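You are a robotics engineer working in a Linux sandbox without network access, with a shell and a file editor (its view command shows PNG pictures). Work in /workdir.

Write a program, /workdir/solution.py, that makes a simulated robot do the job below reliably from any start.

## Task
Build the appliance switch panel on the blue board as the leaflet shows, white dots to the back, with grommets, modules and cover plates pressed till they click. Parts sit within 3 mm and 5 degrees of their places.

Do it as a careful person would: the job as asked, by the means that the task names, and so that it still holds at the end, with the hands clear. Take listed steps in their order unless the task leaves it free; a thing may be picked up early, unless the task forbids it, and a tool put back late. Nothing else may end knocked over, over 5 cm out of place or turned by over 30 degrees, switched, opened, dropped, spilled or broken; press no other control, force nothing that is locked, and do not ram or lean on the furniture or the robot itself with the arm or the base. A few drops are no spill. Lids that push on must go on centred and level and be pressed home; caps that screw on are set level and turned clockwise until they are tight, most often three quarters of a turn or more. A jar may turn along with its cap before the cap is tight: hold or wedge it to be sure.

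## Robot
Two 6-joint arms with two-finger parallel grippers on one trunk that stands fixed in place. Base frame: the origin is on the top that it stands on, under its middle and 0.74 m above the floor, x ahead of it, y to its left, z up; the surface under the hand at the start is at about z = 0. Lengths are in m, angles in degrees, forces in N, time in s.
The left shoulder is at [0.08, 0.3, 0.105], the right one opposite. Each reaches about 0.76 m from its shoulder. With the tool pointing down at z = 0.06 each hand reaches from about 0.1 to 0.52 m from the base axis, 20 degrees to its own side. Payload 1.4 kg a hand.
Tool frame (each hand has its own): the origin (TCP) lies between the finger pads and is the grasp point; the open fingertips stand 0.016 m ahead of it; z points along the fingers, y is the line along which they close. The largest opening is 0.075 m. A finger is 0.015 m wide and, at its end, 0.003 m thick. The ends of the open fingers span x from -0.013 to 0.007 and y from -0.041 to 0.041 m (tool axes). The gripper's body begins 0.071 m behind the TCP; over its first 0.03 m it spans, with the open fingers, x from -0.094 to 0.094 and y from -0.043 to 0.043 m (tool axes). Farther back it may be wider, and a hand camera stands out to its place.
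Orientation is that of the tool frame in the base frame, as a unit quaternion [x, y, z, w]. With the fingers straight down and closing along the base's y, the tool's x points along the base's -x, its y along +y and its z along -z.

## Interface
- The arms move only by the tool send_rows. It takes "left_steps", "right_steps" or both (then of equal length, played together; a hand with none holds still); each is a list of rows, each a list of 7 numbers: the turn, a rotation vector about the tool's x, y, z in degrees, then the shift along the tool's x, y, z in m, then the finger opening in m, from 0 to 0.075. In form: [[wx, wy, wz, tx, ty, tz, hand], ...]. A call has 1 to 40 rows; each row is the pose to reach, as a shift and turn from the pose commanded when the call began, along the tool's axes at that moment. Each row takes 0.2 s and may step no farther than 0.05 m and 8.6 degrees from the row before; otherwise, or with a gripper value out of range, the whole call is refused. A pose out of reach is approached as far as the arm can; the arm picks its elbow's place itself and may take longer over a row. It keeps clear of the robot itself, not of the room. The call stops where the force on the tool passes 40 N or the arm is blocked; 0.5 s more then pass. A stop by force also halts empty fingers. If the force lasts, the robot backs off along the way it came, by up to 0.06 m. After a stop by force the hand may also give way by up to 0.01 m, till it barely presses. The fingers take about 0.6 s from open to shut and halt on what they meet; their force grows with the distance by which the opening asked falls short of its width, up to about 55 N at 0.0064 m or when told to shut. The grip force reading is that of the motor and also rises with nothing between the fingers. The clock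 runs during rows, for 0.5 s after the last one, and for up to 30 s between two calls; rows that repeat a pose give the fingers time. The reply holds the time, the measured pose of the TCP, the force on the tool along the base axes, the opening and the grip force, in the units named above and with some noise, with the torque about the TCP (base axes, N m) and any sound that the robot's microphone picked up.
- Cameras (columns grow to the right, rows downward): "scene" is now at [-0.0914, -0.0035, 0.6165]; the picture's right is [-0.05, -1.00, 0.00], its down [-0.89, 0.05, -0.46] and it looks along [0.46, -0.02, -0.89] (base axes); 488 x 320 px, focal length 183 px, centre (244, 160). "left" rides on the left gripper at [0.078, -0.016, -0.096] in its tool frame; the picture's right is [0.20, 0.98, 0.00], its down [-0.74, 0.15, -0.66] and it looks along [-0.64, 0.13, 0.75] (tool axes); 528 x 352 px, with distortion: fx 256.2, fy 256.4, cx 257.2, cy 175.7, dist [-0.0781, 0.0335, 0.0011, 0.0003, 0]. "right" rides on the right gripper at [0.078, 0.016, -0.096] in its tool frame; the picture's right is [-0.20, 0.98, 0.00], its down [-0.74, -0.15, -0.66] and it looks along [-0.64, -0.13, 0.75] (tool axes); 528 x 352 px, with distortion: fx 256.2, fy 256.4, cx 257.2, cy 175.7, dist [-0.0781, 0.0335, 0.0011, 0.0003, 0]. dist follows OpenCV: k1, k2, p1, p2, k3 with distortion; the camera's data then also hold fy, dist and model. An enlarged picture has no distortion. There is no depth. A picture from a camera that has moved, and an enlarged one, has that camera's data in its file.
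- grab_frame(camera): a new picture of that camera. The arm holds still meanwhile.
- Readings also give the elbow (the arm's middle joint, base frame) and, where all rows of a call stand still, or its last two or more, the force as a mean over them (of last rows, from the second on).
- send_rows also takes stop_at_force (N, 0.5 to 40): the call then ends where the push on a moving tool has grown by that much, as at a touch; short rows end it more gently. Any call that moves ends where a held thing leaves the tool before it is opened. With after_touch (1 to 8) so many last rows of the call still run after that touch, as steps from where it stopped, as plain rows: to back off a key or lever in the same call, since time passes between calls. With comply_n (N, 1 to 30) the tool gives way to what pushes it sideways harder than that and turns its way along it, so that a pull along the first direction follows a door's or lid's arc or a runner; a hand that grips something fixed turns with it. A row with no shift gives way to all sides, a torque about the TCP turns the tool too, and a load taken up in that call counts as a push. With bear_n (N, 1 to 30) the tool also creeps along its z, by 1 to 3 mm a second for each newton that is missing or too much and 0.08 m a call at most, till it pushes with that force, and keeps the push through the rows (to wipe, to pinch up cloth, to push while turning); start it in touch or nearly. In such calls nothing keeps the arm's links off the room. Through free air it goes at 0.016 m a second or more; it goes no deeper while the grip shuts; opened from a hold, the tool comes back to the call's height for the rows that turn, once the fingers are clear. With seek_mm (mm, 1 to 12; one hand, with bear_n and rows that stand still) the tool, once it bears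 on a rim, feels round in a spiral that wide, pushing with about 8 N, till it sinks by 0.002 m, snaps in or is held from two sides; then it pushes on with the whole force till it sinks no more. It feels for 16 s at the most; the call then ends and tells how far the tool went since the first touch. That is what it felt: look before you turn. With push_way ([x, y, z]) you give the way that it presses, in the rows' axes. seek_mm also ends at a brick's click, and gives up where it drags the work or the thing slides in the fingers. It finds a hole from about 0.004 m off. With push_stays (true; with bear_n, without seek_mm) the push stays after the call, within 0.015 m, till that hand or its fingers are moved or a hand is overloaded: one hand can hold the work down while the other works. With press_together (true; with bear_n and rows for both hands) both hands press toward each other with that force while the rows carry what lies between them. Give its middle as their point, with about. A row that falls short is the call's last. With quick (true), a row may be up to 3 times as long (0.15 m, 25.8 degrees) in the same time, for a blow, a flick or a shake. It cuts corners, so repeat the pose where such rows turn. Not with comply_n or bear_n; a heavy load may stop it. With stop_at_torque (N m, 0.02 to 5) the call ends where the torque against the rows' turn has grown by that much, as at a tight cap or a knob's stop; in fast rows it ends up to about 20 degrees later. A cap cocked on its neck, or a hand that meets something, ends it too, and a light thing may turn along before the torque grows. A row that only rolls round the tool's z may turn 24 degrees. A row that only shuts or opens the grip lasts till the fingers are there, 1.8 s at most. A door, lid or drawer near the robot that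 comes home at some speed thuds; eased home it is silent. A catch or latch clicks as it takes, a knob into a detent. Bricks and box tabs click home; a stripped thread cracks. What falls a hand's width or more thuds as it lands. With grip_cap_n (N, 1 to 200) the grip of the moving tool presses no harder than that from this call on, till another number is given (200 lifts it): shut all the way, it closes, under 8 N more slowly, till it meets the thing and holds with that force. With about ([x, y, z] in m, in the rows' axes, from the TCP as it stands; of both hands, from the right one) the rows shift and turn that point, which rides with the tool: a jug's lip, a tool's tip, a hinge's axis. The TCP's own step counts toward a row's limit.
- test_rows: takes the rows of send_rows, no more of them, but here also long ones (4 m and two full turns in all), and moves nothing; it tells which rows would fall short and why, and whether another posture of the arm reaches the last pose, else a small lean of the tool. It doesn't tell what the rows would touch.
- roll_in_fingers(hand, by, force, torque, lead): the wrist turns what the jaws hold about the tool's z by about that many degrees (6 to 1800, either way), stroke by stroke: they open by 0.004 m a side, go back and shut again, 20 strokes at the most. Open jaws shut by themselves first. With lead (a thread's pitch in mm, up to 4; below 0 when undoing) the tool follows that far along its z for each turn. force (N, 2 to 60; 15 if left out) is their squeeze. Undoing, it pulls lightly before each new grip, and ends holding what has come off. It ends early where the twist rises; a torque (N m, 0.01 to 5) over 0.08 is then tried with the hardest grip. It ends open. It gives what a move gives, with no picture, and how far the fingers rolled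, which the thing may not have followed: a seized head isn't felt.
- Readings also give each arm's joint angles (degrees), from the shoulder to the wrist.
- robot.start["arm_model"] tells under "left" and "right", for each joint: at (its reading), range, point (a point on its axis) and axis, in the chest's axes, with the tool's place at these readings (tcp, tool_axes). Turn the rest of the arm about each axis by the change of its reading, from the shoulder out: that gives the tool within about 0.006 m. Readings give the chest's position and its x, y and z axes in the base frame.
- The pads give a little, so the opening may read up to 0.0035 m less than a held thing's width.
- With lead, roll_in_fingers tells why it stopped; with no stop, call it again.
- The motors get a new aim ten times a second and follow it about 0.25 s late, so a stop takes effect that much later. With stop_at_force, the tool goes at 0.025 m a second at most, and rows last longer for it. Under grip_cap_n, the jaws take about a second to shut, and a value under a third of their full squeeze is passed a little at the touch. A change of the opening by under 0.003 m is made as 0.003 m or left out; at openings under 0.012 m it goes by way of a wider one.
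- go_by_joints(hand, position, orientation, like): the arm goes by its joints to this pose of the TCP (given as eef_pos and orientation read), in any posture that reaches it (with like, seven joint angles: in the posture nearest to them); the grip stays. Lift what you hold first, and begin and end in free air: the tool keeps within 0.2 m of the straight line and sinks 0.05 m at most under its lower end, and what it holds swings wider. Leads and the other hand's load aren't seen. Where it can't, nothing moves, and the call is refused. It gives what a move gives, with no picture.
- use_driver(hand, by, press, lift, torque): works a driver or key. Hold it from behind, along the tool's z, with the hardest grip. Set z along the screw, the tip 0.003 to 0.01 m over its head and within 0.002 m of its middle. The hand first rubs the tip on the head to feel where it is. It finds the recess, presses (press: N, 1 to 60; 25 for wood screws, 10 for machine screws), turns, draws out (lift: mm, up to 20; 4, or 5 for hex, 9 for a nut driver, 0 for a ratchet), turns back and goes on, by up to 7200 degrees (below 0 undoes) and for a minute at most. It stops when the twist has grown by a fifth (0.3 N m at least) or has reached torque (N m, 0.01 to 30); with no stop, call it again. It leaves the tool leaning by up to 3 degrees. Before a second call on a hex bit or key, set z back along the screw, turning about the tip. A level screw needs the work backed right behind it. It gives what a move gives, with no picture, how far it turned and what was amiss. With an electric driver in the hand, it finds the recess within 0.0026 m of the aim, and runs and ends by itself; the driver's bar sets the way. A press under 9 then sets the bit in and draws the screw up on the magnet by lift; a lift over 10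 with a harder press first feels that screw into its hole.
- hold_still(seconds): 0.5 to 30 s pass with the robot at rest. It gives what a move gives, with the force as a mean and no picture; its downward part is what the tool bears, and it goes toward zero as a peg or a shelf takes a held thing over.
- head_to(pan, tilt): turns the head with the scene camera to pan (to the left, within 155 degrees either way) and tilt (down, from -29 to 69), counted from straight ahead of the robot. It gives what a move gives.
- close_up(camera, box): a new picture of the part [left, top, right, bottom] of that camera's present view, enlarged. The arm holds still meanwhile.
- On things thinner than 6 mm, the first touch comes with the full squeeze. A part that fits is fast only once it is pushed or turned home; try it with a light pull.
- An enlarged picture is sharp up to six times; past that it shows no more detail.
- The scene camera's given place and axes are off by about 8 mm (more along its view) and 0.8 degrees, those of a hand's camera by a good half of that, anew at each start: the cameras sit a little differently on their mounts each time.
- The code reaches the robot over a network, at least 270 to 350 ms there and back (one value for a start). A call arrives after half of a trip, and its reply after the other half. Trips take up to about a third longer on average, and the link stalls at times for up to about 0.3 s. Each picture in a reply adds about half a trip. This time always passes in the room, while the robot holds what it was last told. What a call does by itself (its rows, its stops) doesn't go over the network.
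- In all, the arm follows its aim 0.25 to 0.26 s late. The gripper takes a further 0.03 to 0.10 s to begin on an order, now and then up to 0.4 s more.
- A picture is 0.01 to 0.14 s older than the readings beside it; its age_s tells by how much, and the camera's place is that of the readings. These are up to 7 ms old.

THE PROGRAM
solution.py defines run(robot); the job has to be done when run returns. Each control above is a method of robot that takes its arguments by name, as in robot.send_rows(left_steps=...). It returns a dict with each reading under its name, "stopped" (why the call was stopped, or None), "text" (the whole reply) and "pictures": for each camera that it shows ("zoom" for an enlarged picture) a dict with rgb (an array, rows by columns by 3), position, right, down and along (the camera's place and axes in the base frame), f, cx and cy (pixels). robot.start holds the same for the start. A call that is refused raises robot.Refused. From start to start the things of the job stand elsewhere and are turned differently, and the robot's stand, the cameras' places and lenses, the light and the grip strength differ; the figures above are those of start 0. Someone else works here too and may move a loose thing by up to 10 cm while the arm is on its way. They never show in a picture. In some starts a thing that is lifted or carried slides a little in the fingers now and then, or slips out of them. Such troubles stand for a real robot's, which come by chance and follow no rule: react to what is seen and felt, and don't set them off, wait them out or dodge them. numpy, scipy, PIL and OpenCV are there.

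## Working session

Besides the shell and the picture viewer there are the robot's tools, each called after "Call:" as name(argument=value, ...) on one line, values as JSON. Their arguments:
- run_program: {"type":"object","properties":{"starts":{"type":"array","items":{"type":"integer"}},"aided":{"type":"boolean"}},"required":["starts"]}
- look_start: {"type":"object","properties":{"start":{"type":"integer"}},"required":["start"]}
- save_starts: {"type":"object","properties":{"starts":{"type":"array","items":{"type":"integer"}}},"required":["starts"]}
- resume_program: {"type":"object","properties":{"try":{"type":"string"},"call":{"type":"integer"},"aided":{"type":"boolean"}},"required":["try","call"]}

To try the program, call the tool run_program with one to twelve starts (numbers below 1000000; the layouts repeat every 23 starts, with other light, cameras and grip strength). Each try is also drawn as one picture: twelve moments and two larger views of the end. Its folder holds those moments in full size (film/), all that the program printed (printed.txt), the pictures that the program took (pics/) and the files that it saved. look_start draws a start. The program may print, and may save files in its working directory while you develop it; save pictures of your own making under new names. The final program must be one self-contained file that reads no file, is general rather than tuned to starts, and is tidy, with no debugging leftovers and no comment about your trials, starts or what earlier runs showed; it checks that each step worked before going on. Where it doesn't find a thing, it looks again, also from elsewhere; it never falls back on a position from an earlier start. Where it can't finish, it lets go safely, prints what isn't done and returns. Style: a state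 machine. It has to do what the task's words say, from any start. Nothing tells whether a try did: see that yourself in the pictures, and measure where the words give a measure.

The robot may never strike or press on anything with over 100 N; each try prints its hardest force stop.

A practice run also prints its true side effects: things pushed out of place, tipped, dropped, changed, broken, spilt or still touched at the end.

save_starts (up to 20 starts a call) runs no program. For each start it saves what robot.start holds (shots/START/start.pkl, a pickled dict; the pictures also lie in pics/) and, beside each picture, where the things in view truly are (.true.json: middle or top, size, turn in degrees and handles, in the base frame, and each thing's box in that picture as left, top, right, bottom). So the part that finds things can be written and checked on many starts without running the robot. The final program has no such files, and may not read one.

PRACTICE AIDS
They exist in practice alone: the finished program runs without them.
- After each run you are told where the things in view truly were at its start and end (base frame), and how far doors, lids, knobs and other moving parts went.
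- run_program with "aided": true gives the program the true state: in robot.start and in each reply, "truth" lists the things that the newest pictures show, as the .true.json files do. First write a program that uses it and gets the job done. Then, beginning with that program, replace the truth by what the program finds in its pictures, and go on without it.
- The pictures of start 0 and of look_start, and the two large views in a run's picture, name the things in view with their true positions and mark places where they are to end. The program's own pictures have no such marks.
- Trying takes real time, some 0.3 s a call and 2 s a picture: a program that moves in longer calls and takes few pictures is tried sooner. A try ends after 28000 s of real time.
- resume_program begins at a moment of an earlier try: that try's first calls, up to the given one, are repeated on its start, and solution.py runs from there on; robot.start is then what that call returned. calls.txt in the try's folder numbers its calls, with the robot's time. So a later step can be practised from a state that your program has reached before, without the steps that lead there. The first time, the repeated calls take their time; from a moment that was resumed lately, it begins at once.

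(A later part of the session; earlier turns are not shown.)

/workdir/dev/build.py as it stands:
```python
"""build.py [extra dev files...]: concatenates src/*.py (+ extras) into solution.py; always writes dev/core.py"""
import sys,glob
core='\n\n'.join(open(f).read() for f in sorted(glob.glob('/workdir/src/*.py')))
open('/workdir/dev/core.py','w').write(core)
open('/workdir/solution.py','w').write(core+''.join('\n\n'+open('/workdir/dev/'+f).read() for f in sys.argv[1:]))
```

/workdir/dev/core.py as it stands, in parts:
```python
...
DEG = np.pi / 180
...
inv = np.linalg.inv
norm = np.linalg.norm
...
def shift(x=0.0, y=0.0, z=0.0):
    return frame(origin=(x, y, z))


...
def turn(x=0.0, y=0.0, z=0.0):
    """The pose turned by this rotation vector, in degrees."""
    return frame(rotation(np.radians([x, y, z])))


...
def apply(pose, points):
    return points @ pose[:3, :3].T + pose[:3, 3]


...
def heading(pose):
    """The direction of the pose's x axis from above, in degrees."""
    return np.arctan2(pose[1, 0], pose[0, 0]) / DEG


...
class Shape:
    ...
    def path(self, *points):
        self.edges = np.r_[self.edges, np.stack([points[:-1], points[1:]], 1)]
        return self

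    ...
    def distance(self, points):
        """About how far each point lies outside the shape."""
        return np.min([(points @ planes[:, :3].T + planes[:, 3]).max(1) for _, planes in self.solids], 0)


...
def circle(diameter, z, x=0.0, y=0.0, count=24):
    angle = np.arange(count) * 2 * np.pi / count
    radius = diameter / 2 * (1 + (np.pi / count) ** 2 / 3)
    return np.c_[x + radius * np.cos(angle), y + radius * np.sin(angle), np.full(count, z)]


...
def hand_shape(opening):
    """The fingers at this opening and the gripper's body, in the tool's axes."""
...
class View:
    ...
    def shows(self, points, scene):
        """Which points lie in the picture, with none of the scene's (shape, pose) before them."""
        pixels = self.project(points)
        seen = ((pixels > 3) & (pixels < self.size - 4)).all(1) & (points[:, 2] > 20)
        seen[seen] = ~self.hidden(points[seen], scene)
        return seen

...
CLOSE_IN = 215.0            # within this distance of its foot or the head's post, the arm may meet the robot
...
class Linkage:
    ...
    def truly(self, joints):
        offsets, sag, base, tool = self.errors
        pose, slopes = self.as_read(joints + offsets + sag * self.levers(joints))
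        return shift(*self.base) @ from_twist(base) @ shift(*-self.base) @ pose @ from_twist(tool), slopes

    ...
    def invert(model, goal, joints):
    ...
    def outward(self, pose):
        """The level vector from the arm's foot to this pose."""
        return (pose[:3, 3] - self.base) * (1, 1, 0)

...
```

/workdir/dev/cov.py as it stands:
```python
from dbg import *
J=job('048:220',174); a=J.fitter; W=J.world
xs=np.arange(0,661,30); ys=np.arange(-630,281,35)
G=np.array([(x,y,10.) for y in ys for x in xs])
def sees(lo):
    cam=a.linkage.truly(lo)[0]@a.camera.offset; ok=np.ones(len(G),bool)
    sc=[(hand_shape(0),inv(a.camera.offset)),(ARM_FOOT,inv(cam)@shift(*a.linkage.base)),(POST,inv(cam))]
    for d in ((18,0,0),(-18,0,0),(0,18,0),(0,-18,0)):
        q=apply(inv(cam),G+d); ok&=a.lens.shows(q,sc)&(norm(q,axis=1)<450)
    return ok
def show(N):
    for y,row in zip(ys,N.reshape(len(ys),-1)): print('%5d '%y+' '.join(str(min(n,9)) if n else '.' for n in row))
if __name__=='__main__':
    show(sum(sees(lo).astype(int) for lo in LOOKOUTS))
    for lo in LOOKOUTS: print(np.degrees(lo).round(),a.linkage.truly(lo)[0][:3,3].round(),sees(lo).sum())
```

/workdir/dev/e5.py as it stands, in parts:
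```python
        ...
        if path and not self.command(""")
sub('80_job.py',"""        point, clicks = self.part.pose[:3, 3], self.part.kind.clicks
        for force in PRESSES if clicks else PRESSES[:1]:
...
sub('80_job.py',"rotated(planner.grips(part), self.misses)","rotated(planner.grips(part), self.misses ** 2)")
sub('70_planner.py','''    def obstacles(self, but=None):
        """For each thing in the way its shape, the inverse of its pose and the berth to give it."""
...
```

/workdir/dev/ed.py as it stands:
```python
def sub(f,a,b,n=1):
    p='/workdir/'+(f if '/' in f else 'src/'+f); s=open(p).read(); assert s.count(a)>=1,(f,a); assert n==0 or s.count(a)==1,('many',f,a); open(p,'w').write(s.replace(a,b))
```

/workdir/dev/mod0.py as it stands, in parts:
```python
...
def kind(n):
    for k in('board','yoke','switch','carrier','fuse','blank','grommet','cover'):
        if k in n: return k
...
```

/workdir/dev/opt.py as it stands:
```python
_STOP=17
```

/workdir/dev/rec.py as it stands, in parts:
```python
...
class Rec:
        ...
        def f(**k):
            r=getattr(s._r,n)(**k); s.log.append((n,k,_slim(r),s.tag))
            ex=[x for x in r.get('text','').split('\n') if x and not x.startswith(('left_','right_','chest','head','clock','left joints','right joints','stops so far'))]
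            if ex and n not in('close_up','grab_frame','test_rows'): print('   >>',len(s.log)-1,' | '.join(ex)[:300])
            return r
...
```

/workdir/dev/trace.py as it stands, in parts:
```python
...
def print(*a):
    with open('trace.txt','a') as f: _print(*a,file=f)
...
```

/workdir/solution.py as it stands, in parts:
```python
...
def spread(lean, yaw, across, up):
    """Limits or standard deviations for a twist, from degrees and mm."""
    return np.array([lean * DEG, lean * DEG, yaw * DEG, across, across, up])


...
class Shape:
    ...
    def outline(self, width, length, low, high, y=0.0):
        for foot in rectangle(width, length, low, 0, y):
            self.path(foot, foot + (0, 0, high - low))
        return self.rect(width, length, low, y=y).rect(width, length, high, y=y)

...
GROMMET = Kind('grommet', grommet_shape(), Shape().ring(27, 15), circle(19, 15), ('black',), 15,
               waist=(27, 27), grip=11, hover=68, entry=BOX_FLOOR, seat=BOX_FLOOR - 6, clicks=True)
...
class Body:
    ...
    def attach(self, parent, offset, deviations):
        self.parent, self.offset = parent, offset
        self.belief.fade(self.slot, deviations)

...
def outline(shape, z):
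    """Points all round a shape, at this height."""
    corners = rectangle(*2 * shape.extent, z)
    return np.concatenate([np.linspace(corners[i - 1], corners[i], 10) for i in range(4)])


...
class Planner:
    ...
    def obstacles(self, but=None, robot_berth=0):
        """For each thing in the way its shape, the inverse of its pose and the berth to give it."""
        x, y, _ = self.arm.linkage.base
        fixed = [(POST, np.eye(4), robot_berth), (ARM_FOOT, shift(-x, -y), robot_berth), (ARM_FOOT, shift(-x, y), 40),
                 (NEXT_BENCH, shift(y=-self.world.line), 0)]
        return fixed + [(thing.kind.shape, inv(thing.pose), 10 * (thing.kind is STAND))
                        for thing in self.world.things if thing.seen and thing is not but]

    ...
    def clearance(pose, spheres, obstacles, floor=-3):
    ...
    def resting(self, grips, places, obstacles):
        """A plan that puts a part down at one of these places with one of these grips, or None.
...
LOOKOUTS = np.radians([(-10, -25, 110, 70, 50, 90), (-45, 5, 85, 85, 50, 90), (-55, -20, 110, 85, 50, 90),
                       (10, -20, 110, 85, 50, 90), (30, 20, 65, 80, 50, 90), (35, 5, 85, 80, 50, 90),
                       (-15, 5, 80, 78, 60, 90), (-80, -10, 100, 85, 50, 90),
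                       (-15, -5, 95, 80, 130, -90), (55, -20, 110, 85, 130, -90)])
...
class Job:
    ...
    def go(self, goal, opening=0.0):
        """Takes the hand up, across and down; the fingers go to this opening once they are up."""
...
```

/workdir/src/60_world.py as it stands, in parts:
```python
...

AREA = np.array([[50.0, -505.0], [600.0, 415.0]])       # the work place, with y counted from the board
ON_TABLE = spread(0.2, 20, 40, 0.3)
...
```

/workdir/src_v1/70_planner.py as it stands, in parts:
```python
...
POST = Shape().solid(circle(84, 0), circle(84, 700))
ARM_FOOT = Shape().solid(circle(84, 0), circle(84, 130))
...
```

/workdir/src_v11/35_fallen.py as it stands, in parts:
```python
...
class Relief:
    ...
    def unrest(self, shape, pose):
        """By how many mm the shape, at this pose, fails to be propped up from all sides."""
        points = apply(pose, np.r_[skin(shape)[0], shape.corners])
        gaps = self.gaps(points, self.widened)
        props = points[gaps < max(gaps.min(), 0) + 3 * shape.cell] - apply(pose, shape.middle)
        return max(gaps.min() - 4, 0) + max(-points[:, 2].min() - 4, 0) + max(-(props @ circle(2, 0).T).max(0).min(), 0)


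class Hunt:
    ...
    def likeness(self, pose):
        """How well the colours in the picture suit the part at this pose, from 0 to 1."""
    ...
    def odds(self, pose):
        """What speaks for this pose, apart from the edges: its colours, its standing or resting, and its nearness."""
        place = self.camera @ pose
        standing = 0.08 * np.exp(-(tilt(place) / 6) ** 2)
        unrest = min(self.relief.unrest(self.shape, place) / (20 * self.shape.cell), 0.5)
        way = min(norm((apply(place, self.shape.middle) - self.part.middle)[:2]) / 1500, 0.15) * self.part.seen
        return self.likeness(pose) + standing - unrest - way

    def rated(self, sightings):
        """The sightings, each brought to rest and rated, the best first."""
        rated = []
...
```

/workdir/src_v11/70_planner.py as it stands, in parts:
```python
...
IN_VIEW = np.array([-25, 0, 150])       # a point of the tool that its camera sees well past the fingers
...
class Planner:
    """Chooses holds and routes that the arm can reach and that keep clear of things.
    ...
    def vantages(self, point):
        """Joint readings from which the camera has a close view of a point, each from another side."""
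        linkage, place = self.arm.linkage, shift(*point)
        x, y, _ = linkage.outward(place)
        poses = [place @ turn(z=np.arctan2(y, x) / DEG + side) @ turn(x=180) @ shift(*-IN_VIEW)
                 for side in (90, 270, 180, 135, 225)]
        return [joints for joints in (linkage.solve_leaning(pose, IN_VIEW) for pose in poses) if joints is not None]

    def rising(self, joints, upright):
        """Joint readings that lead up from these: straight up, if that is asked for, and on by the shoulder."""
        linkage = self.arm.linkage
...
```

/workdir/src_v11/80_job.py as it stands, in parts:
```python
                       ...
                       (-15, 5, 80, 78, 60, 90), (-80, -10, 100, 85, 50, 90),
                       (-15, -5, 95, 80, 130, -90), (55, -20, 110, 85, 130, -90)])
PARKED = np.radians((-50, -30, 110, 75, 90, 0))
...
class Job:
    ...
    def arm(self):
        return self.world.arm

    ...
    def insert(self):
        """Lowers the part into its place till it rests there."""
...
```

```bash
cd /workdir/dev; export OMP_NUM_THREADS=1; cat > /tmp/e.py <<'E'
import sys; sys.path.insert(0,'/workdir/dev')
from ed import sub
sub('60_world.py',"AREA = np.array([[50.0, -505.0], [600.0, 415.0]])       #","AREA = np.array([[-10.0, -505.0], [630.0, 415.0]])      #")
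sub('80_job.py',"""                       (-15, -5, 95, 80, 130, -90), (55, -20, 110, 85, 130, -90)])""",
"""                       (-15, -5, 95, 80, 130, -90), (55, -20, 110, 85, 130, -90),
                       (40, 25, 60, 60, 70, 45), (-20, -20, 110, 85, 130, -90)])""")
sub('70_planner.py','''each from another side."""
        linkage, place = self.arm.linkage, shift(*point)
        x, y, _ = linkage.outward(place)
        poses = [place @ turn(z=np.arctan2(y, x) / DEG + side) @ turn(x=180) @ shift(*-IN_VIEW)
                 for side in (90, 270, 180, 135, 225)]
''','''each from another side.

        Close in, the hand stands farther out and looks back toward the arm's foot.
        """
        linkage, place = self.arm.linkage, shift(*point)
        x, y, _ = linkage.outward(place)
        place = place @ turn(z=np.arctan2(y, x) / DEG) @ turn(y=np.interp(np.hypot(x, y), (60, CLOSE_IN), (50, 0)))
        poses = [place @ turn(z=side) @ turn(x=180) @ shift(*-IN_VIEW) for side in (90, 270, 180, 135, 225)]
''')
sub('35_fallen.py',"""        unrest = min(self.relief.unrest(self.shape, place) / (20 * self.shape.cell), 0.5)
        way = min(norm((apply(place, self.shape.middle) - self.part.middle)[:2]) / 1500, 0.15) * self.part.seen
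        return self.likeness(pose) + standing - unrest - way
""","""        unrest = min(self.relief.unrest(self.shape, place) / (20 * self.shape.cell), 0.5)
        middle = apply(place, self.shape.middle)
        in_foot = 0.5 * (ARM_FOOT.distance(middle[None] - self.arm.linkage.base)[0] < 2)
        way = min(norm((middle - self.part.middle)[:2]) / 1500, 0.15) * self.part.seen
        return self.likeness(pose) + standing - unrest - in_foot - way
""")
E
python3 /tmp/e.py; python3 build.py rec.py opt.py trace.py; cat > van.py <<'E'
from cov import *
P=Planner(a,W)
for y in range(-520,-99,40):
    row=[]
    for x in (0,30,60,90,120,150):
        p=np.array([x,y,8.]); V=P.vantages(p)
        row.append('V%d r%3d z%3d'%(len(V),*(np.mean([(norm(a.linkage.outward(T)),T[2,3]) for T in (a.linkage.truly(v)[0] for v in V)],0) if V else (0,0))))
    print(y,' | '.join(row))
for j in (-40,-30,-20,-10,0):
    s=sees(np.radians((j,-20,110,85,130,-90))); print(j,[tuple(int(u) for u in g[:2]) for g in G[s] if g[0]<61])
E
python3 van.py
```

```text
-520 V5 r216 z157 | V5 r210 z157 | V5 r208 z157 | V5 r210 z157 | V5 r216 z157 | V5 r226 z157
-480 V5 r174 z158 | V5 r164 z157 | V5 r161 z157 | V5 r164 z157 | V5 r176 z158 | V5 r189 z158
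-440 V3 r 97 z149 | V1 r 68 z140 | V0 r  0 z  0 | V1 r 68 z140 | V3 r102 z151 | V5 r138 z156
-400 V0 r  0 z  0 | V0 r  0 z  0 | V0 r  0 z  0 | V0 r  0 z  0 | V0 r  0 z  0 | V0 r  0 z  0
-360 V0 r  0 z  0 | V0 r  0 z  0 | V0 r  0 z  0 | V0 r  0 z  0 | V0 r  0 z  0 | V0 r  0 z  0
-320 V0 r  0 z  0 | V0 r  0 z  0 | V0 r  0 z  0 | V0 r  0 z  0 | V0 r  0 z  0 | V0 r  0 z  0
-280 V0 r  0 z  0 | V0 r  0 z  0 | V0 r  0 z  0 | V0 r  0 z  0 | V0 r  0 z  0 | V0 r  0 z  0
-240 V0 r  0 z  0 | V0 r  0 z  0 | V0 r  0 z  0 | V0 r  0 z  0 | V0 r  0 z  0 | V0 r  0 z  0
-200 V0 r  0 z  0 | V0 r  0 z  0 | V0 r  0 z  0 | V0 r  0 z  0 | V0 r  0 z  0 | V0 r  0 z  0
-160 V3 r 97 z149 | V1 r 68 z140 | V0 r  0 z  0 | V1 r 68 z140 | V3 r102 z151 | V5 r138 z156
-120 V5 r174 z158 | V5 r164 z157 | V5 r161 z157 | V5 r164 z157 | V5 r176 z158 | V5 r191 z158
-40 [(0, -630), (30, -630), (60, -630), (0, -595), (30, -595), (60, -595), (0, -560), (30, -560), (60, -560), (0, -525), (30, -525), (60, -525), (0, -490), (30, -490), (60, -490), (0, -455), (30, -455), (60, -455), (0, -420), (30, -420), (60, -420), (0, -385), (30, -385), (60, -385), (0, -350), (30, -350), (0, -315)]
-30 [(0, -630), (30, -630), (60, -630), (0, -595), (30, -595), (60, -595), (0, -560), (30, -560), (60, -560), (0, -525), (30, -525), (60, -525), (0, -490), (30, -490), (60, -490), (0, -455), (30, -455), (60, -455), (0, -420), (30, -420), (60, -420), (0, -385), (30, -385), (60, -385), (0, -350), (30, -350), (0, -315)]
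-20 [(30, -630), (60, -630), (0, -595), (30, -595), (60, -595), (0, -560), (30, -560), (60, -560), (0, -525), (30, -525), (60, -525), (0, -490), (30, -490), (60, -490), (0, -455), (30, -455), (60, -455), (0, -420), (30, -420), (60, -420), (0, -385), (30, -385), (60, -385), (0, -350), (30, -350)]
-10 [(30, -595), (60, -595), (0, -560), (30, -560), (60, -560), (0, -525), (30, -525), (60, -525), (0, -490), (30, -490), (60, -490), (0, -455), (30, -455), (60, -455), (0, -420), (30, -420), (60, -420), (0, -385), (30, -385), (60, -385), (0, -350), (30, -350)]
0 [(60, -595), (0, -560), (30, -560), (60, -560), (0, -525), (30, -525), (60, -525), (0, -490), (30, -490), (60, -490), (0, -455), (30, -455), (60, -455), (0, -420), (30, -420), (60, -420), (30, -385), (60, -385), (30, -350)]
```

```bash
cd /workdir/dev; export OMP_NUM_THREADS=1; cat ed.py; grep -n -A14 "def vantages" core.py; cat > van2.py <<'E'
from cov import *
l=a.linkage
for p in ([36,-431,8.],[60,-380,8.]):
  place=shift(*p); x,y,_=l.outward(place)
  for back in (0,20,35,50):
    pl=place@turn(z=np.arctan2(y,x)/DEG)@turn(y=back); row=[]
    for side in (90,270,180,135,225):
        T=pl@turn(z=side)@turn(x=180)@shift(*-IN_VIEW); b=np.arctan2(*l.outward(T)[1::-1])/DEG
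        j=l.invert(l.truly,T,np.radians([b,15,90,60,90,(b-heading(T))%360-180]))
        row.append(None if j is None else np.degrees(j).round().astype(int).tolist())
    print(p,back,row)
E
python3 van2.py
```

```text
def sub(f,a,b,n=1):
    p='/workdir/'+(f if '/' in f else 'src/'+f); s=open(p).read(); assert s.count(a)>=1,(f,a); assert n==0 or s.count(a)==1,('many',f,a); open(p,'w').write(s.replace(a,b))
1712:    def vantages(self, point):
1713-        """Joint readings from which the camera has a close view of a point, each from another side.
1714-
1715-        Close in, the hand stands farther out and looks back toward the arm's foot.
1716-        """
1717-        linkage, place = self.arm.linkage, shift(*point)
1718-        x, y, _ = linkage.outward(place)
1719-        place = place @ turn(z=np.arctan2(y, x) / DEG) @ turn(y=np.interp(np.hypot(x, y), (60, CLOSE_IN), (50, 0)))
1720-        poses = [place @ turn(z=side) @ turn(x=180) @ shift(*-IN_VIEW) for side in (90, 270, 180, 135, 225)]
1721-        return [joints for joints in (linkage.solve_leaning(pose, IN_VIEW) for pose in poses) if joints is not None]
1722-
1723-    def rising(self, joints, upright):
1724-        """Joint readings that lead up from these: straight up, if that is asked for, and on by the shoulder."""
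1725-        linkage = self.arm.linkage
1726-        pose = linkage.truly(joints)[0]
[36, -431, 8.0] 0 [[-107, -30, 119, 91, 91, 85], [-89, -30, 119, 91, 91, -78], [-98, -26, 117, 89, 91, 3], [-104, -27, 117, 89, 91, 42], [-93, -27, 117, 89, 91, -36]]
[36, -431, 8.0] 20 [[-104, -2, 104, 98, 92, 88], [-94, -2, 104, 97, 89, -83], [-99, 2, 101, 96, 91, 2], [-102, 1, 102, 97, 91, 44], [-96, 1, 102, 97, 90, -40]]
[36, -431, 8.0] 35 [[-103, 18, 91, 105, 92, 89], [-96, 18, 91, 105, 89, -85], [-99, 22, 88, 104, 91, 2], [-102, 21, 89, 105, 92, 45], [-97, 21, 89, 105, 89, -41]]
[36, -431, 8.0] 50 [[-103, 38, 77, 114, 92, 90], [-96, 38, 77, 114, 88, -86], [-99, 42, 74, 114, 90, 2], [-102, 41, 75, 114, 92, 46], [-97, 41, 75, 114, 89, -41]]
[60, -380, 8.0] 0 [[-101, -41, 123, 98, 91, 80], [-72, -40, 123, 98, 91, -72], [-87, -37, 122, 95, 91, 4], [-95, -38, 122, 96, 91, 40], [-78, -38, 122, 96, 91, -32]]
[60, -380, 8.0] 20 [[-94, -13, 114, 99, 92, 87], [-82, -13, 114, 99, 89, -81], [-88, -9, 112, 97, 91, 3], [-92, -10, 113, 98, 92, 44], [-84, -10, 113, 98, 89, -38]]
[60, -380, 8.0] 35 [[-93, 7, 105, 102, 93, 89], [-84, 7, 105, 102, 88, -84], [-89, 11, 103, 101, 90, 2], [-92, 10, 104, 101, 92, 45], [-86, 10, 104, 101, 89, -40]]
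[60, -380, 8.0] 50 [[-93, 26, 96, 108, 93, 90], [-85, 27, 96, 108, 88, -85], [-89, 30, 94, 106, 90, 2], [-91, 29, 94, 107, 92, 46], [-86, 29, 94, 107, 89, -41]]
```

```bash
cd /workdir/dev; export OMP_NUM_THREADS=1; cat > /tmp/e.py <<'E'
import sys; sys.path.insert(0,'/workdir/dev')
from ed import sub
sub('70_planner.py','''        Close in, the hand stands farther out and looks back toward the arm's foot.
        """
        linkage, place = self.arm.linkage, shift(*point)
        x, y, _ = linkage.outward(place)
        place = place @ turn(z=np.arctan2(y, x) / DEG) @ turn(y=np.interp(np.hypot(x, y), (60, CLOSE_IN), (50, 0)))
''','''        The hand keeps its distance from the arm's foot, and sees a point that is closer in to one side.
        """
        linkage, place = self.arm.linkage, shift(*point)
        x, y, _ = linkage.outward(place)
        place = place @ turn(z=np.arctan2(y, x) / DEG) @ shift(max(CLOSE_IN - np.hypot(x, y), 0))
''')
E
python3 /tmp/e.py; python3 build.py rec.py opt.py trace.py; cat > van.py <<'E'
from cov import *
P=Planner(a,W)
def vis(v,p):
    cam=a.linkage.truly(v)[0]@a.camera.offset
    sc=[(hand_shape(0),inv(a.camera.offset)),(ARM_FOOT,inv(cam)@shift(*a.linkage.base)),(POST,inv(cam))]
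    return a.lens.shows(apply(inv(cam),p+circle(36,0,count=6)),sc).sum()
for y in range(-520,-99,40):
    print(y,' | '.join('%-5s'%''.join(str(vis(v,p)) for v in P.vantages(p)) for p in (np.array([x,y,8.]) for x in (0,30,60,90,120,150,200))))
E
python3 van.py
```

```text
-520 66666 | 66666 | 66666 | 66666 | 66666 | 66666 | 66666
-480 66666 | 66666 | 66666 | 66666 | 66666 | 66666 | 66666
-440 66666 | 66466 | 66465 | 66466 | 66666 | 66666 | 66666
-400 66162 | 66062 | 66061 | 66062 | 66163 | 66365 | 66666
-360 66040 | 66030 | 66020 | 66030 | 66040 | 66063 | 66666
-320 60    | 200   | 00000 | 33020 | 66030 | 66050 | 66466
-280 66030 | 33020 | 00000 | 33010 | 66030 | 66050 | 66466
-240 66040 | 66030 | 66020 | 66030 | 66040 | 66063 | 66666
-200 66163 | 66062 | 66061 | 66062 | 66163 | 66464 | 66666
-160 66666 | 66466 | 66465 | 66466 | 66666 | 66666 | 66666
-120 66666 | 66666 | 66666 | 66666 | 66666 | 66666 | 66666
```

```bash
cd /workdir/dev; cat > away.py <<'E'
_STOP=6
def _meddle(J,robot):
    seed=int(abs(robot.start['right_joint angles'][1])*10+abs(robot.start['head pan, tilt'][0])*100); rng=np.random.default_rng(seed)
    steps={0,1,2,4,5}; back={}
    if abs(robot.start['head pan, tilt'][0])>=0 and globals().get('_PLAIN') and _PLAIN(robot): return
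    def carry(f=J.carry):
        n=len(J.fitted)
        if n in steps and J.plan.on_board:
            steps.discard(n); P=J.planner; part=J.part; obs=P.obstacles(part); y0=J.world.line+135
            spots=[(30,-440),(10,-480),(60,-430),(20,-165),(45,-140),(60,-560),(560,-420),(100,-420),(5,-420),(550,-330),(75,-180),(20,-530)] if part.kind.shape.small else [(90,100+y0),(75,-85),(150,180+y0),(380,190+y0),(60,-490)]
            rim=np.insert(outline(part.kind.shape,15),3,0,axis=1)
            places=[shift(*(spots[i]+rng.uniform(-6,6,2)))@turn(z=w+rng.uniform(-10,10)) for i in rng.permutation(len(spots)) for w in ((-90,-60,-120) if part.kind is not GROMMET else range(0,360,30))]
            places=[p for p in places if P.clearance(p,rim,obs,floor=-np.inf)>10]
            plan=P.resting([J.present_grip],places,obs)
            if plan:
                J.plan=plan; back['p']=J.home; print('AWAY',part,plan.goal[:2,3].round(),round(heading(plan.goal)))
        return f()
    def approach(f=J.approach):
        J.home=J.part.pose; return f()
    def set_down(f=J.set_down):
        r=f()
        if 'p' in back: J.go(LOOKOUTS[0]); J.part.attach(None,back.pop('p'),spread(.2,1,1,.3))
        return r
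    J.carry,J.approach,J.set_down=carry,approach,set_down
E
python3 build.py rec.py trace.py away.py; tail -40 ../solution.py | grep -n "_STOP"
```

```text
17:_STOP=6
```

Call:
run_program(starts=[220,201,203,207,211,216])

```text
start 220: the program ran to its end; ended at 1002 s after 681 calls; force stops 0; side effects: none; picture: runs/049_start220/film.png
truly, at the start (base frame, m): blue mounting board middle [0.317, -0.135, 0.033], turned -90.0 degrees; grid yoke middle [0.209, 0.1, 0.004], turned -98.0 degrees; grid yoke middle [0.31, 0.103, 0.004], turned -89.0 degrees; black fuse carrier middle [0.107, -0.158, 0.011], turned -100.0 degrees; cable grommet middle [0.136, -0.431, 0.008], turned -73.0 degrees; brass cover plate middle [0.388, 0.074, 0.008], turned -94.0 degrees; cable grommet middle [0.463, -0.283, 0.008], turned -107.0 degrees; brass cover plate middle [0.563, 0.065, 0.008], turned -103.0 degrees; red switch module middle [0.444, -0.36, 0.019], turned -86.0 degrees; green switch module middle [0.288, -0.276, 0.019], turned -88.0 degrees; blue switch module middle [0.293, -0.495, 0.019], turned -89.0 degrees; yellow switch module middle [0.309, -0.401, 0.019], turned -88.0 degrees; grey blank module middle [0.38, -0.278, 0.018], turned -96.0 degrees; white fuse module middle [0.368, -0.333, 0.018], turned -85.0 degrees; white fuse module middle [0.371, -0.411, 0.018], turned -117.0 degrees; white fuse module middle [0.306, -0.333, 0.018], turned -69.0 degrees
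truly, at the end (base frame, m): blue mounting board middle [0.317, -0.135, 0.033], turned -90.0 degrees; grid yoke middle [0.357, -0.135, 0.06], turned -90.0 degrees; grid yoke middle [0.277, -0.135, 0.06], turned -90.0 degrees; black fuse carrier middle [0.107, -0.158, 0.011], turned -100.0 degrees; red fuse carrier middle [0.225, -0.374, 0.011], turned -86.0 degrees; cable grommet middle [0.357, -0.135, 0.026], turned 49.0 degrees; brass cover plate middle [0.388, 0.074, 0.008], turned -94.0 degrees; brass cover plate middle [0.563, 0.065, 0.008], turned -103.0 degrees; red switch module middle [0.357, -0.093, 0.063], turned -90.0 degrees; green switch module middle [0.357, -0.121, 0.063], turned -89.0 degrees; blue switch module middle [0.293, -0.495, 0.019], turned -89.0 degrees; yellow switch module middle [0.309, -0.401, 0.019], turned -88.0 degrees; grey blank module middle [0.38, -0.278, 0.018], turned -96.0 degrees; white fuse module middle [0.368, -0.333, 0.018], turned -85.0 degrees; white fuse module middle [0.371, -0.411, 0.018], turned -117.0 degrees; white fuse module middle [0.306, -0.333, 0.018], turned -69.0 degrees
fitted 6 calls 681

start 201: the program ran to its end; ended at 942 s after 608 calls; force stops 0; side effects: none; picture: runs/049_start201/film.png
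truly, at the start (base frame, m): blue mounting board middle [0.346, -0.088, 0.033], turned -86.0 degrees; grid yoke middle [0.171, 0.109, 0.004], turned -106.0 degrees; grid yoke middle [0.277, 0.162, 0.004], turned -101.0 degrees; brown fuse carrier middle [0.286, -0.374, 0.011], turned -109.0 degrees; black fuse carrier middle [0.208, -0.24, 0.011], turned -67.0 degrees; red fuse carrier middle [0.119, -0.201, 0.011], turned -80.0 degrees; brass cover plate middle [0.392, 0.16, 0.008], turned -91.0 degrees; cable grommet middle [0.453, -0.241, 0.008], turned -99.0 degrees; brass cover plate middle [0.487, 0.134, 0.008], turned -91.0 degrees; red switch module middle [0.404, -0.298, 0.019], turned -68.0 degrees; green switch module middle [0.296, -0.242, 0.019], turned -80.0 degrees; yellow switch module middle [0.179, -0.299, 0.019], turned -119.0 degrees; grey blank module middle [0.372, -0.237, 0.018], turned -109.0 degrees; white fuse module middle [0.308, -0.302, 0.018], turned -83.0 degrees; white fuse module middle [0.43, -0.375, 0.018], turned -98.0 degrees; white fuse module middle [0.364, -0.404, 0.018], turned -109.0 degrees
truly, at the end (base frame, m): blue mounting board middle [0.346, -0.088, 0.033], turned -86.0 degrees; grid yoke middle [0.386, -0.085, 0.06], turned -86.0 degrees; grid yoke middle [0.306, -0.091, 0.06], turned -86.0 degrees; brown fuse carrier middle [0.286, -0.374, 0.011], turned -109.0 degrees; black fuse carrier middle [0.208, -0.24, 0.011], turned -67.0 degrees; red fuse carrier middle [0.119, -0.201, 0.011], turned -80.0 degrees; cable grommet middle [0.386, -0.086, 0.026], turned -169.0 degrees; brass cover plate middle [0.392, 0.16, 0.008], turned -91.0 degrees; brass cover plate middle [0.487, 0.134, 0.008], turned -91.0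 degrees; red switch module middle [0.383, -0.044, 0.063], turned -86.0 degrees; green switch module middle [0.385, -0.072, 0.063], turned -86.0 degrees; blue switch module middle [0.267, -0.454, 0.019], turned -98.0 degrees; yellow switch module middle [0.179, -0.299, 0.019], turned -119.0 degrees; grey blank module middle [0.372, -0.237, 0.018], turned -109.0 degrees; white fuse module middle [0.308, -0.302, 0.018], turned -83.0 degrees; white fuse module middle [0.43, -0.375, 0.018], turned -98.0 degrees
fitted 6 calls 608

start 203: the program ran to its end; ended at 849 s after 584 calls; force stops 0; side effects: none; picture: runs/049_start203/film.png
truly, at the start (base frame, m): blue mounting board middle [0.319, -0.219, 0.033], turned -91.0 degrees; grid yoke middle [0.124, -0.097, 0.004], turned -53.0 degrees; grid yoke middle [0.299, -0.011, 0.004], turned -82.0 degrees; brown fuse carrier middle [0.345, -0.555, 0.011], turned -53.0 degrees; black fuse carrier middle [0.251, -0.358, 0.011], turned -103.0 degrees; cable grommet middle [0.277, -0.572, 0.008], turned -120.0 degrees; brass cover plate middle [0.406, 0.013, 0.008], turned -83.0 degrees; cable grommet middle [0.487, -0.398, 0.008], turned -92.0 degrees; brass cover plate middle [0.496, -0.018, 0.008], turned -86.0 degrees; red switch module middle [0.419, -0.438, 0.019], turned -60.0 degrees; green switch module middle [0.311, -0.356, 0.019], turned -92.0 degrees; blue switch module middle [0.443, -0.498, 0.019], turned -94.0 degrees; yellow switch module middle [0.323, -0.505, 0.019], turned -104.0 degrees; grey blank module middle [0.489, -0.27, 0.018], turned -127.0 degrees; white fuse module middle [0.289, -0.447, 0.018], turned -109.0 degrees; white fuse module middle [0.383, -0.497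, 0.018], turned -90.0 degrees
truly, at the end (base frame, m): blue mounting board middle [0.319, -0.219, 0.033], turned -91.0 degrees; grid yoke middle [0.278, -0.218, 0.06], turned -91.0 degrees; grid yoke middle [0.359, -0.22, 0.06], turned -91.0 degrees; brown fuse carrier middle [0.345, -0.555, 0.011], turned -53.0 degrees; black fuse carrier middle [0.251, -0.358, 0.011], turned -103.0 degrees; cable grommet middle [0.359, -0.22, 0.026], turned -130.0 degrees; brass cover plate middle [0.406, 0.013, 0.008], turned -83.0 degrees; brass cover plate middle [0.496, -0.018, 0.008], turned -86.0 degrees; red switch module middle [0.36, -0.178, 0.063], turned -91.0 degrees; green switch module middle [0.359, -0.206, 0.063], turned -90.0 degrees; blue switch module middle [0.443, -0.498, 0.019], turned -94.0 degrees; yellow switch module middle [0.323, -0.505, 0.019], turned -104.0 degrees; grey blank module middle [0.489, -0.27, 0.018], turned -127.0 degrees; white fuse module middle [0.289, -0.447, 0.018], turned -109.0 degrees; white fuse module middle [0.383, -0.497, 0.018], turned -90.0 degrees; white fuse module middle [0.44, -0.583, 0.018], turned -118.0 degrees
fitted 6 calls 584

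start 207: the program ran to its end; ended at 1266 s after 1108 calls; force stops 0; side effects: none; picture: runs/049_start207/film.png
truly, at the start (base frame, m): blue mounting board middle [0.323, -0.138, 0.033], turned -93.0 degrees; grid yoke middle [0.131, 0.005, 0.004], turned -109.0 degrees; grid yoke middle [0.287, 0.116, 0.004], turned -114.0 degrees; brown fuse carrier middle [0.158, -0.27, 0.011], turned -90.0 degrees; black fuse carrier middle [0.151, -0.201, 0.011], turned -94.0 degrees; red fuse carrier middle [0.227, -0.284, 0.011], turned -89.0 degrees; brass cover plate middle [0.406, 0.078, 0.008], turned -84.0 degrees; cable grommet middle [0.5, -0.19, 0.008], turned -88.0 degrees; brass cover plate middle [0.496, 0.121, 0.008], turned -90.0 degrees; red switch module middle [0.401, -0.344, 0.019], turned -95.0 degrees; green switch module middle [0.293, -0.283, 0.019], turned -110.0 degrees; blue switch module middle [0.475, -0.418, 0.019], turned -118.0 degrees; yellow switch module middle [0.286, -0.397, 0.019], turned -88.0 degrees; grey blank module middle [0.405, -0.278, 0.018], turned -84.0 degrees; white fuse module middle [0.336, -0.347, 0.018], turned -92.0 degrees; white fuse module middle [0.373, -0.428, 0.018], turned -101.0 degrees
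truly, at the end (base frame, m): blue mounting board middle [0.323, -0.138, 0.033], turned -93.0 degrees; grid yoke middle [0.363, -0.14, 0.06], turned -93.0 degrees; grid yoke middle [0.283, -0.136, 0.06], turned -93.0 degrees; brown fuse carrier middle [0.158, -0.27, 0.011], turned -90.0 degrees; black fuse carrier middle [0.151, -0.201, 0.011], turned -94.0 degrees; red fuse carrier middle [0.227, -0.284, 0.011], turned -89.0 degrees; cable grommet middle [0.363, -0.14, 0.026], turned -8.0 degrees; brass cover plate middle [0.406, 0.078, 0.008], turned -84.0 degrees; brass cover plate middle [0.496, 0.121, 0.008], turned -90.0 degrees; red switch module middle [0.365, -0.098, 0.063], turned -92.0 degrees; green switch module middle [0.363, -0.126, 0.063], turned -93.0 degrees; blue switch module middle [0.475, -0.418, 0.019], turned -118.0 degrees; yellow switch module middle [0.286, -0.397, 0.019], turned -88.0 degrees; grey blank module middle [0.405, -0.278, 0.018], turned -84.0 degrees; white fuse module middle [0.336, -0.347, 0.018], turned -92.0 degrees; white fuse module middle [0.373, -0.428, 0.018], turned -101.0 degrees
fitted 6 calls 1108

start 211: the program ran to its end; ended at 867 s after 551 calls; force stops 0; side effects: none; picture: runs/049_start211/film.png
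truly, at the start (base frame, m): blue mounting board middle [0.362, -0.135, 0.033], turned -89.0 degrees; grid yoke middle [0.173, -0.013, 0.004], turned -126.0 degrees; grid yoke middle [0.308, 0.063, 0.004], turned -76.0 degrees; black fuse carrier middle [0.114, -0.177, 0.011], turned -93.0 degrees; red fuse carrier middle [0.172, -0.343, 0.011], turned -126.0 degrees; cable grommet middle [0.24, -0.445, 0.008], turned -113.0 degrees; brass cover plate middle [0.405, 0.1, 0.008], turned -97.0 degrees; cable grommet middle [0.474, -0.297, 0.008], turned -105.0 degrees; brass cover plate middle [0.49, 0.075, 0.008], turned -90.0 degrees; red switch module middle [0.413, -0.342, 0.019], turned -110.0 degrees; green switch module middle [0.194, -0.212, 0.019], turned -91.0 degrees; blue switch module middle [0.479, -0.443, 0.019], turned -73.0 degrees; yellow switch module middle [0.324, -0.391, 0.019], turned -95.0 degrees; grey blank module middle [0.386, -0.277, 0.018], turned -85.0 degrees; white fuse module middle [0.315, -0.336, 0.018], turned -61.0 degrees; white fuse module middle [0.4, -0.419, 0.018], turned -96.0 degrees
truly, at the end (base frame, m): blue mounting board middle [0.362, -0.135, 0.033], turned -89.0 degrees; grid yoke middle [0.402, -0.134, 0.06], turned -89.0 degrees; grid yoke middle [0.322, -0.135, 0.06], turned -89.0 degrees; black fuse carrier middle [0.114, -0.177, 0.011], turned -93.0 degrees; red fuse carrier middle [0.172, -0.343, 0.011], turned -126.0 degrees; cable grommet middle [0.402, -0.134, 0.026], turned 156.0 degrees; brass cover plate middle [0.405, 0.1, 0.008], turned -97.0 degrees; brass cover plate middle [0.49, 0.075, 0.008], turned -90.0 degrees; red switch module middle [0.402, -0.092, 0.063], turned -89.0 degrees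; green switch module middle [0.402, -0.12, 0.063], turned -89.0 degrees; blue switch module middle [0.479, -0.443, 0.019], turned -73.0 degrees; yellow switch module middle [0.324, -0.391, 0.019], turned -95.0 degrees; grey blank module middle [0.386, -0.277, 0.018], turned -85.0 degrees; white fuse module middle [0.315, -0.336, 0.018], turned -61.0 degrees; white fuse module middle [0.4, -0.419, 0.018], turned -96.0 degrees; white fuse module middle [0.328, -0.451, 0.018], turned -106.0 degrees
fitted 6 calls 551

start 216: the program ran to its end; ended at 800 s after 512 calls; force stops 0; side effects: none; picture: runs/049_start216/film.png
truly, at the start (base frame, m): blue mounting board middle [0.284, -0.142, 0.033], turned -85.0 degrees; grid yoke middle [0.171, 0.079, 0.004], turned -108.0 degrees; grid yoke middle [0.281, 0.106, 0.004], turned -93.0 degrees; black fuse carrier middle [0.24, -0.283, 0.011], turned -85.0 degrees; cable grommet middle [0.192, -0.487, 0.008], turned -92.0 degrees; brass cover plate middle [0.406, 0.1, 0.008], turned -97.0 degrees; cable grommet middle [0.433, -0.15, 0.008], turned -90.0 degrees; brass cover plate middle [0.537, 0.079, 0.008], turned -92.0 degrees; red switch module middle [0.419, -0.334, 0.019], turned -73.0 degrees; green switch module middle [0.445, -0.196, 0.019], turned -101.0 degrees; blue switch module middle [0.334, -0.504, 0.019], turned -85.0 degrees; yellow switch module middle [0.318, -0.4, 0.019], turned -95.0 degrees; grey blank module middle [0.379, -0.284, 0.018], turned -89.0 degrees; white fuse module middle [0.305, -0.323, 0.018], turned -93.0 degrees; white fuse module middle [0.399, -0.415, 0.018], turned -96.0 degrees; white fuse module middle [0.29, -0.445, 0.018], turned -87.0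 degrees
truly, at the end (base frame, m): blue mounting board middle [0.284, -0.142, 0.033], turned -85.0 degrees; grid yoke middle [0.323, -0.138, 0.06], turned -85.0 degrees; grid yoke middle [0.244, -0.145, 0.06], turned -86.0 degrees; brown fuse carrier middle [0.171, -0.354, 0.011], turned -98.0 degrees; black fuse carrier middle [0.24, -0.283, 0.011], turned -85.0 degrees; red fuse carrier middle [0.264, -0.396, 0.011], turned -103.0 degrees; cable grommet middle [0.324, -0.138, 0.026], turned 26.0 degrees; brass cover plate middle [0.406, 0.1, 0.008], turned -97.0 degrees; brass cover plate middle [0.537, 0.079, 0.008], turned -92.0 degrees; red switch module middle [0.32, -0.097, 0.063], turned -85.0 degrees; green switch module middle [0.323, -0.124, 0.063], turned -85.0 degrees; blue switch module middle [0.334, -0.504, 0.019], turned -85.0 degrees; yellow switch module middle [0.318, -0.4, 0.019], turned -95.0 degrees; grey blank module middle [0.379, -0.284, 0.018], turned -89.0 degrees; white fuse module middle [0.305, -0.323, 0.018], turned -93.0 degrees; white fuse module middle [0.399, -0.415, 0.018], turned -96.0 degrees
fitted 6 calls 512
```

```bash
cd /workdir; for s in 220 201 203 207 211 216; do echo "== $s"; grep -E "^AWAY|^[A-Z_]+: |missing \['|\] hunt|leant|RELAY|LEFT" runs/049_start$s/trace.txt | grep -v "not where it was" | sed -E 's/\[[0-9]+ t[0-9]+\] //; s/ +/ /g' | uniq | cut -c1-100 | tr '\n' ';' | cut -c1-900; echo; done
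```

```text
== 220
AWAY black grommet [ 25. -525.] 1;AWAY black grommet [ 60. -565.] -6;AWAY red switch [ 51. -141.] -126;AWAY green switch [ 18. -162.] -127;

== 201
AWAY black grommet [ 51. -145.] 26;AWAY black grommet [ 15. -476.] -4;AWAY red switch [ 48. -143.] -119;AWAY green switch [ 18. -165.] -128;

== 203
AWAY black grommet [ 29. -439.] 20;AWAY black grommet [ 22. -527.] 5;AWAY steel yoke [151. 95.] -117;AWAY red switch [ 26. -436.] -128;AWAY green switch [ 22. -164.] -96;CARRY: the arm was held up on its way;

== 207
 missing ['steel yoke'];approach black grommet at [ 118. -365. 0.] side -45 lean 37 RELAY;AWAY black grommet [ 7. -424.] 2;AWAY black grommet [ 20. -160.] 100;AWAY red switch [ 16. -159.] -127;AWAY green switch [ 19. -166.] -126;

== 211
AWAY black grommet [ 51. -144.] 26;AWAY black grommet [ 63. -556.] 2;AWAY red switch [ 42. -143.] -89;AWAY green switch [ 19. -163.] -125;

== 216
AWAY black grommet [ 22. -535.] -8;AWAY black grommet [ 44. -135.] 3; missing ['white fuse'];AWAY red switch [ 41. -146.] -126;AWAY green switch [ 20. -163.] -127;
```

```bash
cd /workdir; grep -B7 -A9 "held up" runs/049_start203/trace.txt | cut -c1-260; grep -n "approach black" runs/049_start220/trace.txt | cut -c1-90; grep -B6 -A3 "missing \['white" runs/049_start216/trace.txt | cut -c1-110 | head -24
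```

```text
[528 t757] check 
[528 t757] choose 
[528 t757] approach green switch at [ 313. -353.    0.] side 0 lean 0
[541 t775] grasp 
AWAY green switch [  22. -164.] -96
[550 t784] carry open 34.9 in hand [0. 0. 0. 0. 0. 0.]
   >> 552 right hand out of reach, approached as far as the arm can: row 32 (row 32: the arm would meet the robot's body; short by 0.01 m and 1.0 degrees)
CARRY: the arm was held up on its way
[553 t795] recover 
[554 t797] search 
   missing []
[554 t797] choose 
[554 t797] carry open 34.9 in hand [0. 0. 0. 0. 0. 0.]
[558 t808] align 
     558 [-0.18  0.07 -0.24 -1.87  0.07 45.84] F [-0.2 -0.7 -0.4] [0.85 0.89 0.7 ]
     560 [-0.06 -0.18 -0.27  0.76 -0.29 34.87] F [-0.2 -0.5 -0.2] [0.86 0.91 0.74]
     563 [ 0.01  0.19  0.05  0.43 -0.12 22.17] F [ 1.   0.5 -0.4] [0.86 0.92 0.74]
5:[95 t109] approach black grommet at [ 133. -432.    0.] side 0 lean 0
13:[124 t155] approach black grommet at [ 133. -432.    0.] side 0 lean 0
19:[138 t179] approach black grommet at [  25. -527.   -0.] side 150 lean 0
33:[177 t252] approach black grommet at [ 462. -287.   -0.] side 0 lean 0
42:[209 t304] approach black grommet at [ 462. -287.   -0.] side 0 lean 0
48:[246 t354] approach black grommet at [  60. -567.    0.] side 29 lean 0
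   missing []
[187 t275] choose 
[187 t275] approach black grommet at [ 421. -150.   -0.] side 29 lean 0
APPROACH: the black grommet is not where it was
[192 t281] recover 
[193 t284] search 
   missing ['white fuse']
[215 t321] choose 
[219 t325] approach black grommet at [  42. -136.    0.] side 29 lean 0
[227 t339] grasp 
```

```bash
cd /workdir/dev; python3 build.py rec.py opt.py trace.py; cp -r ../src ../src_v12
```

```text
(no output)
```

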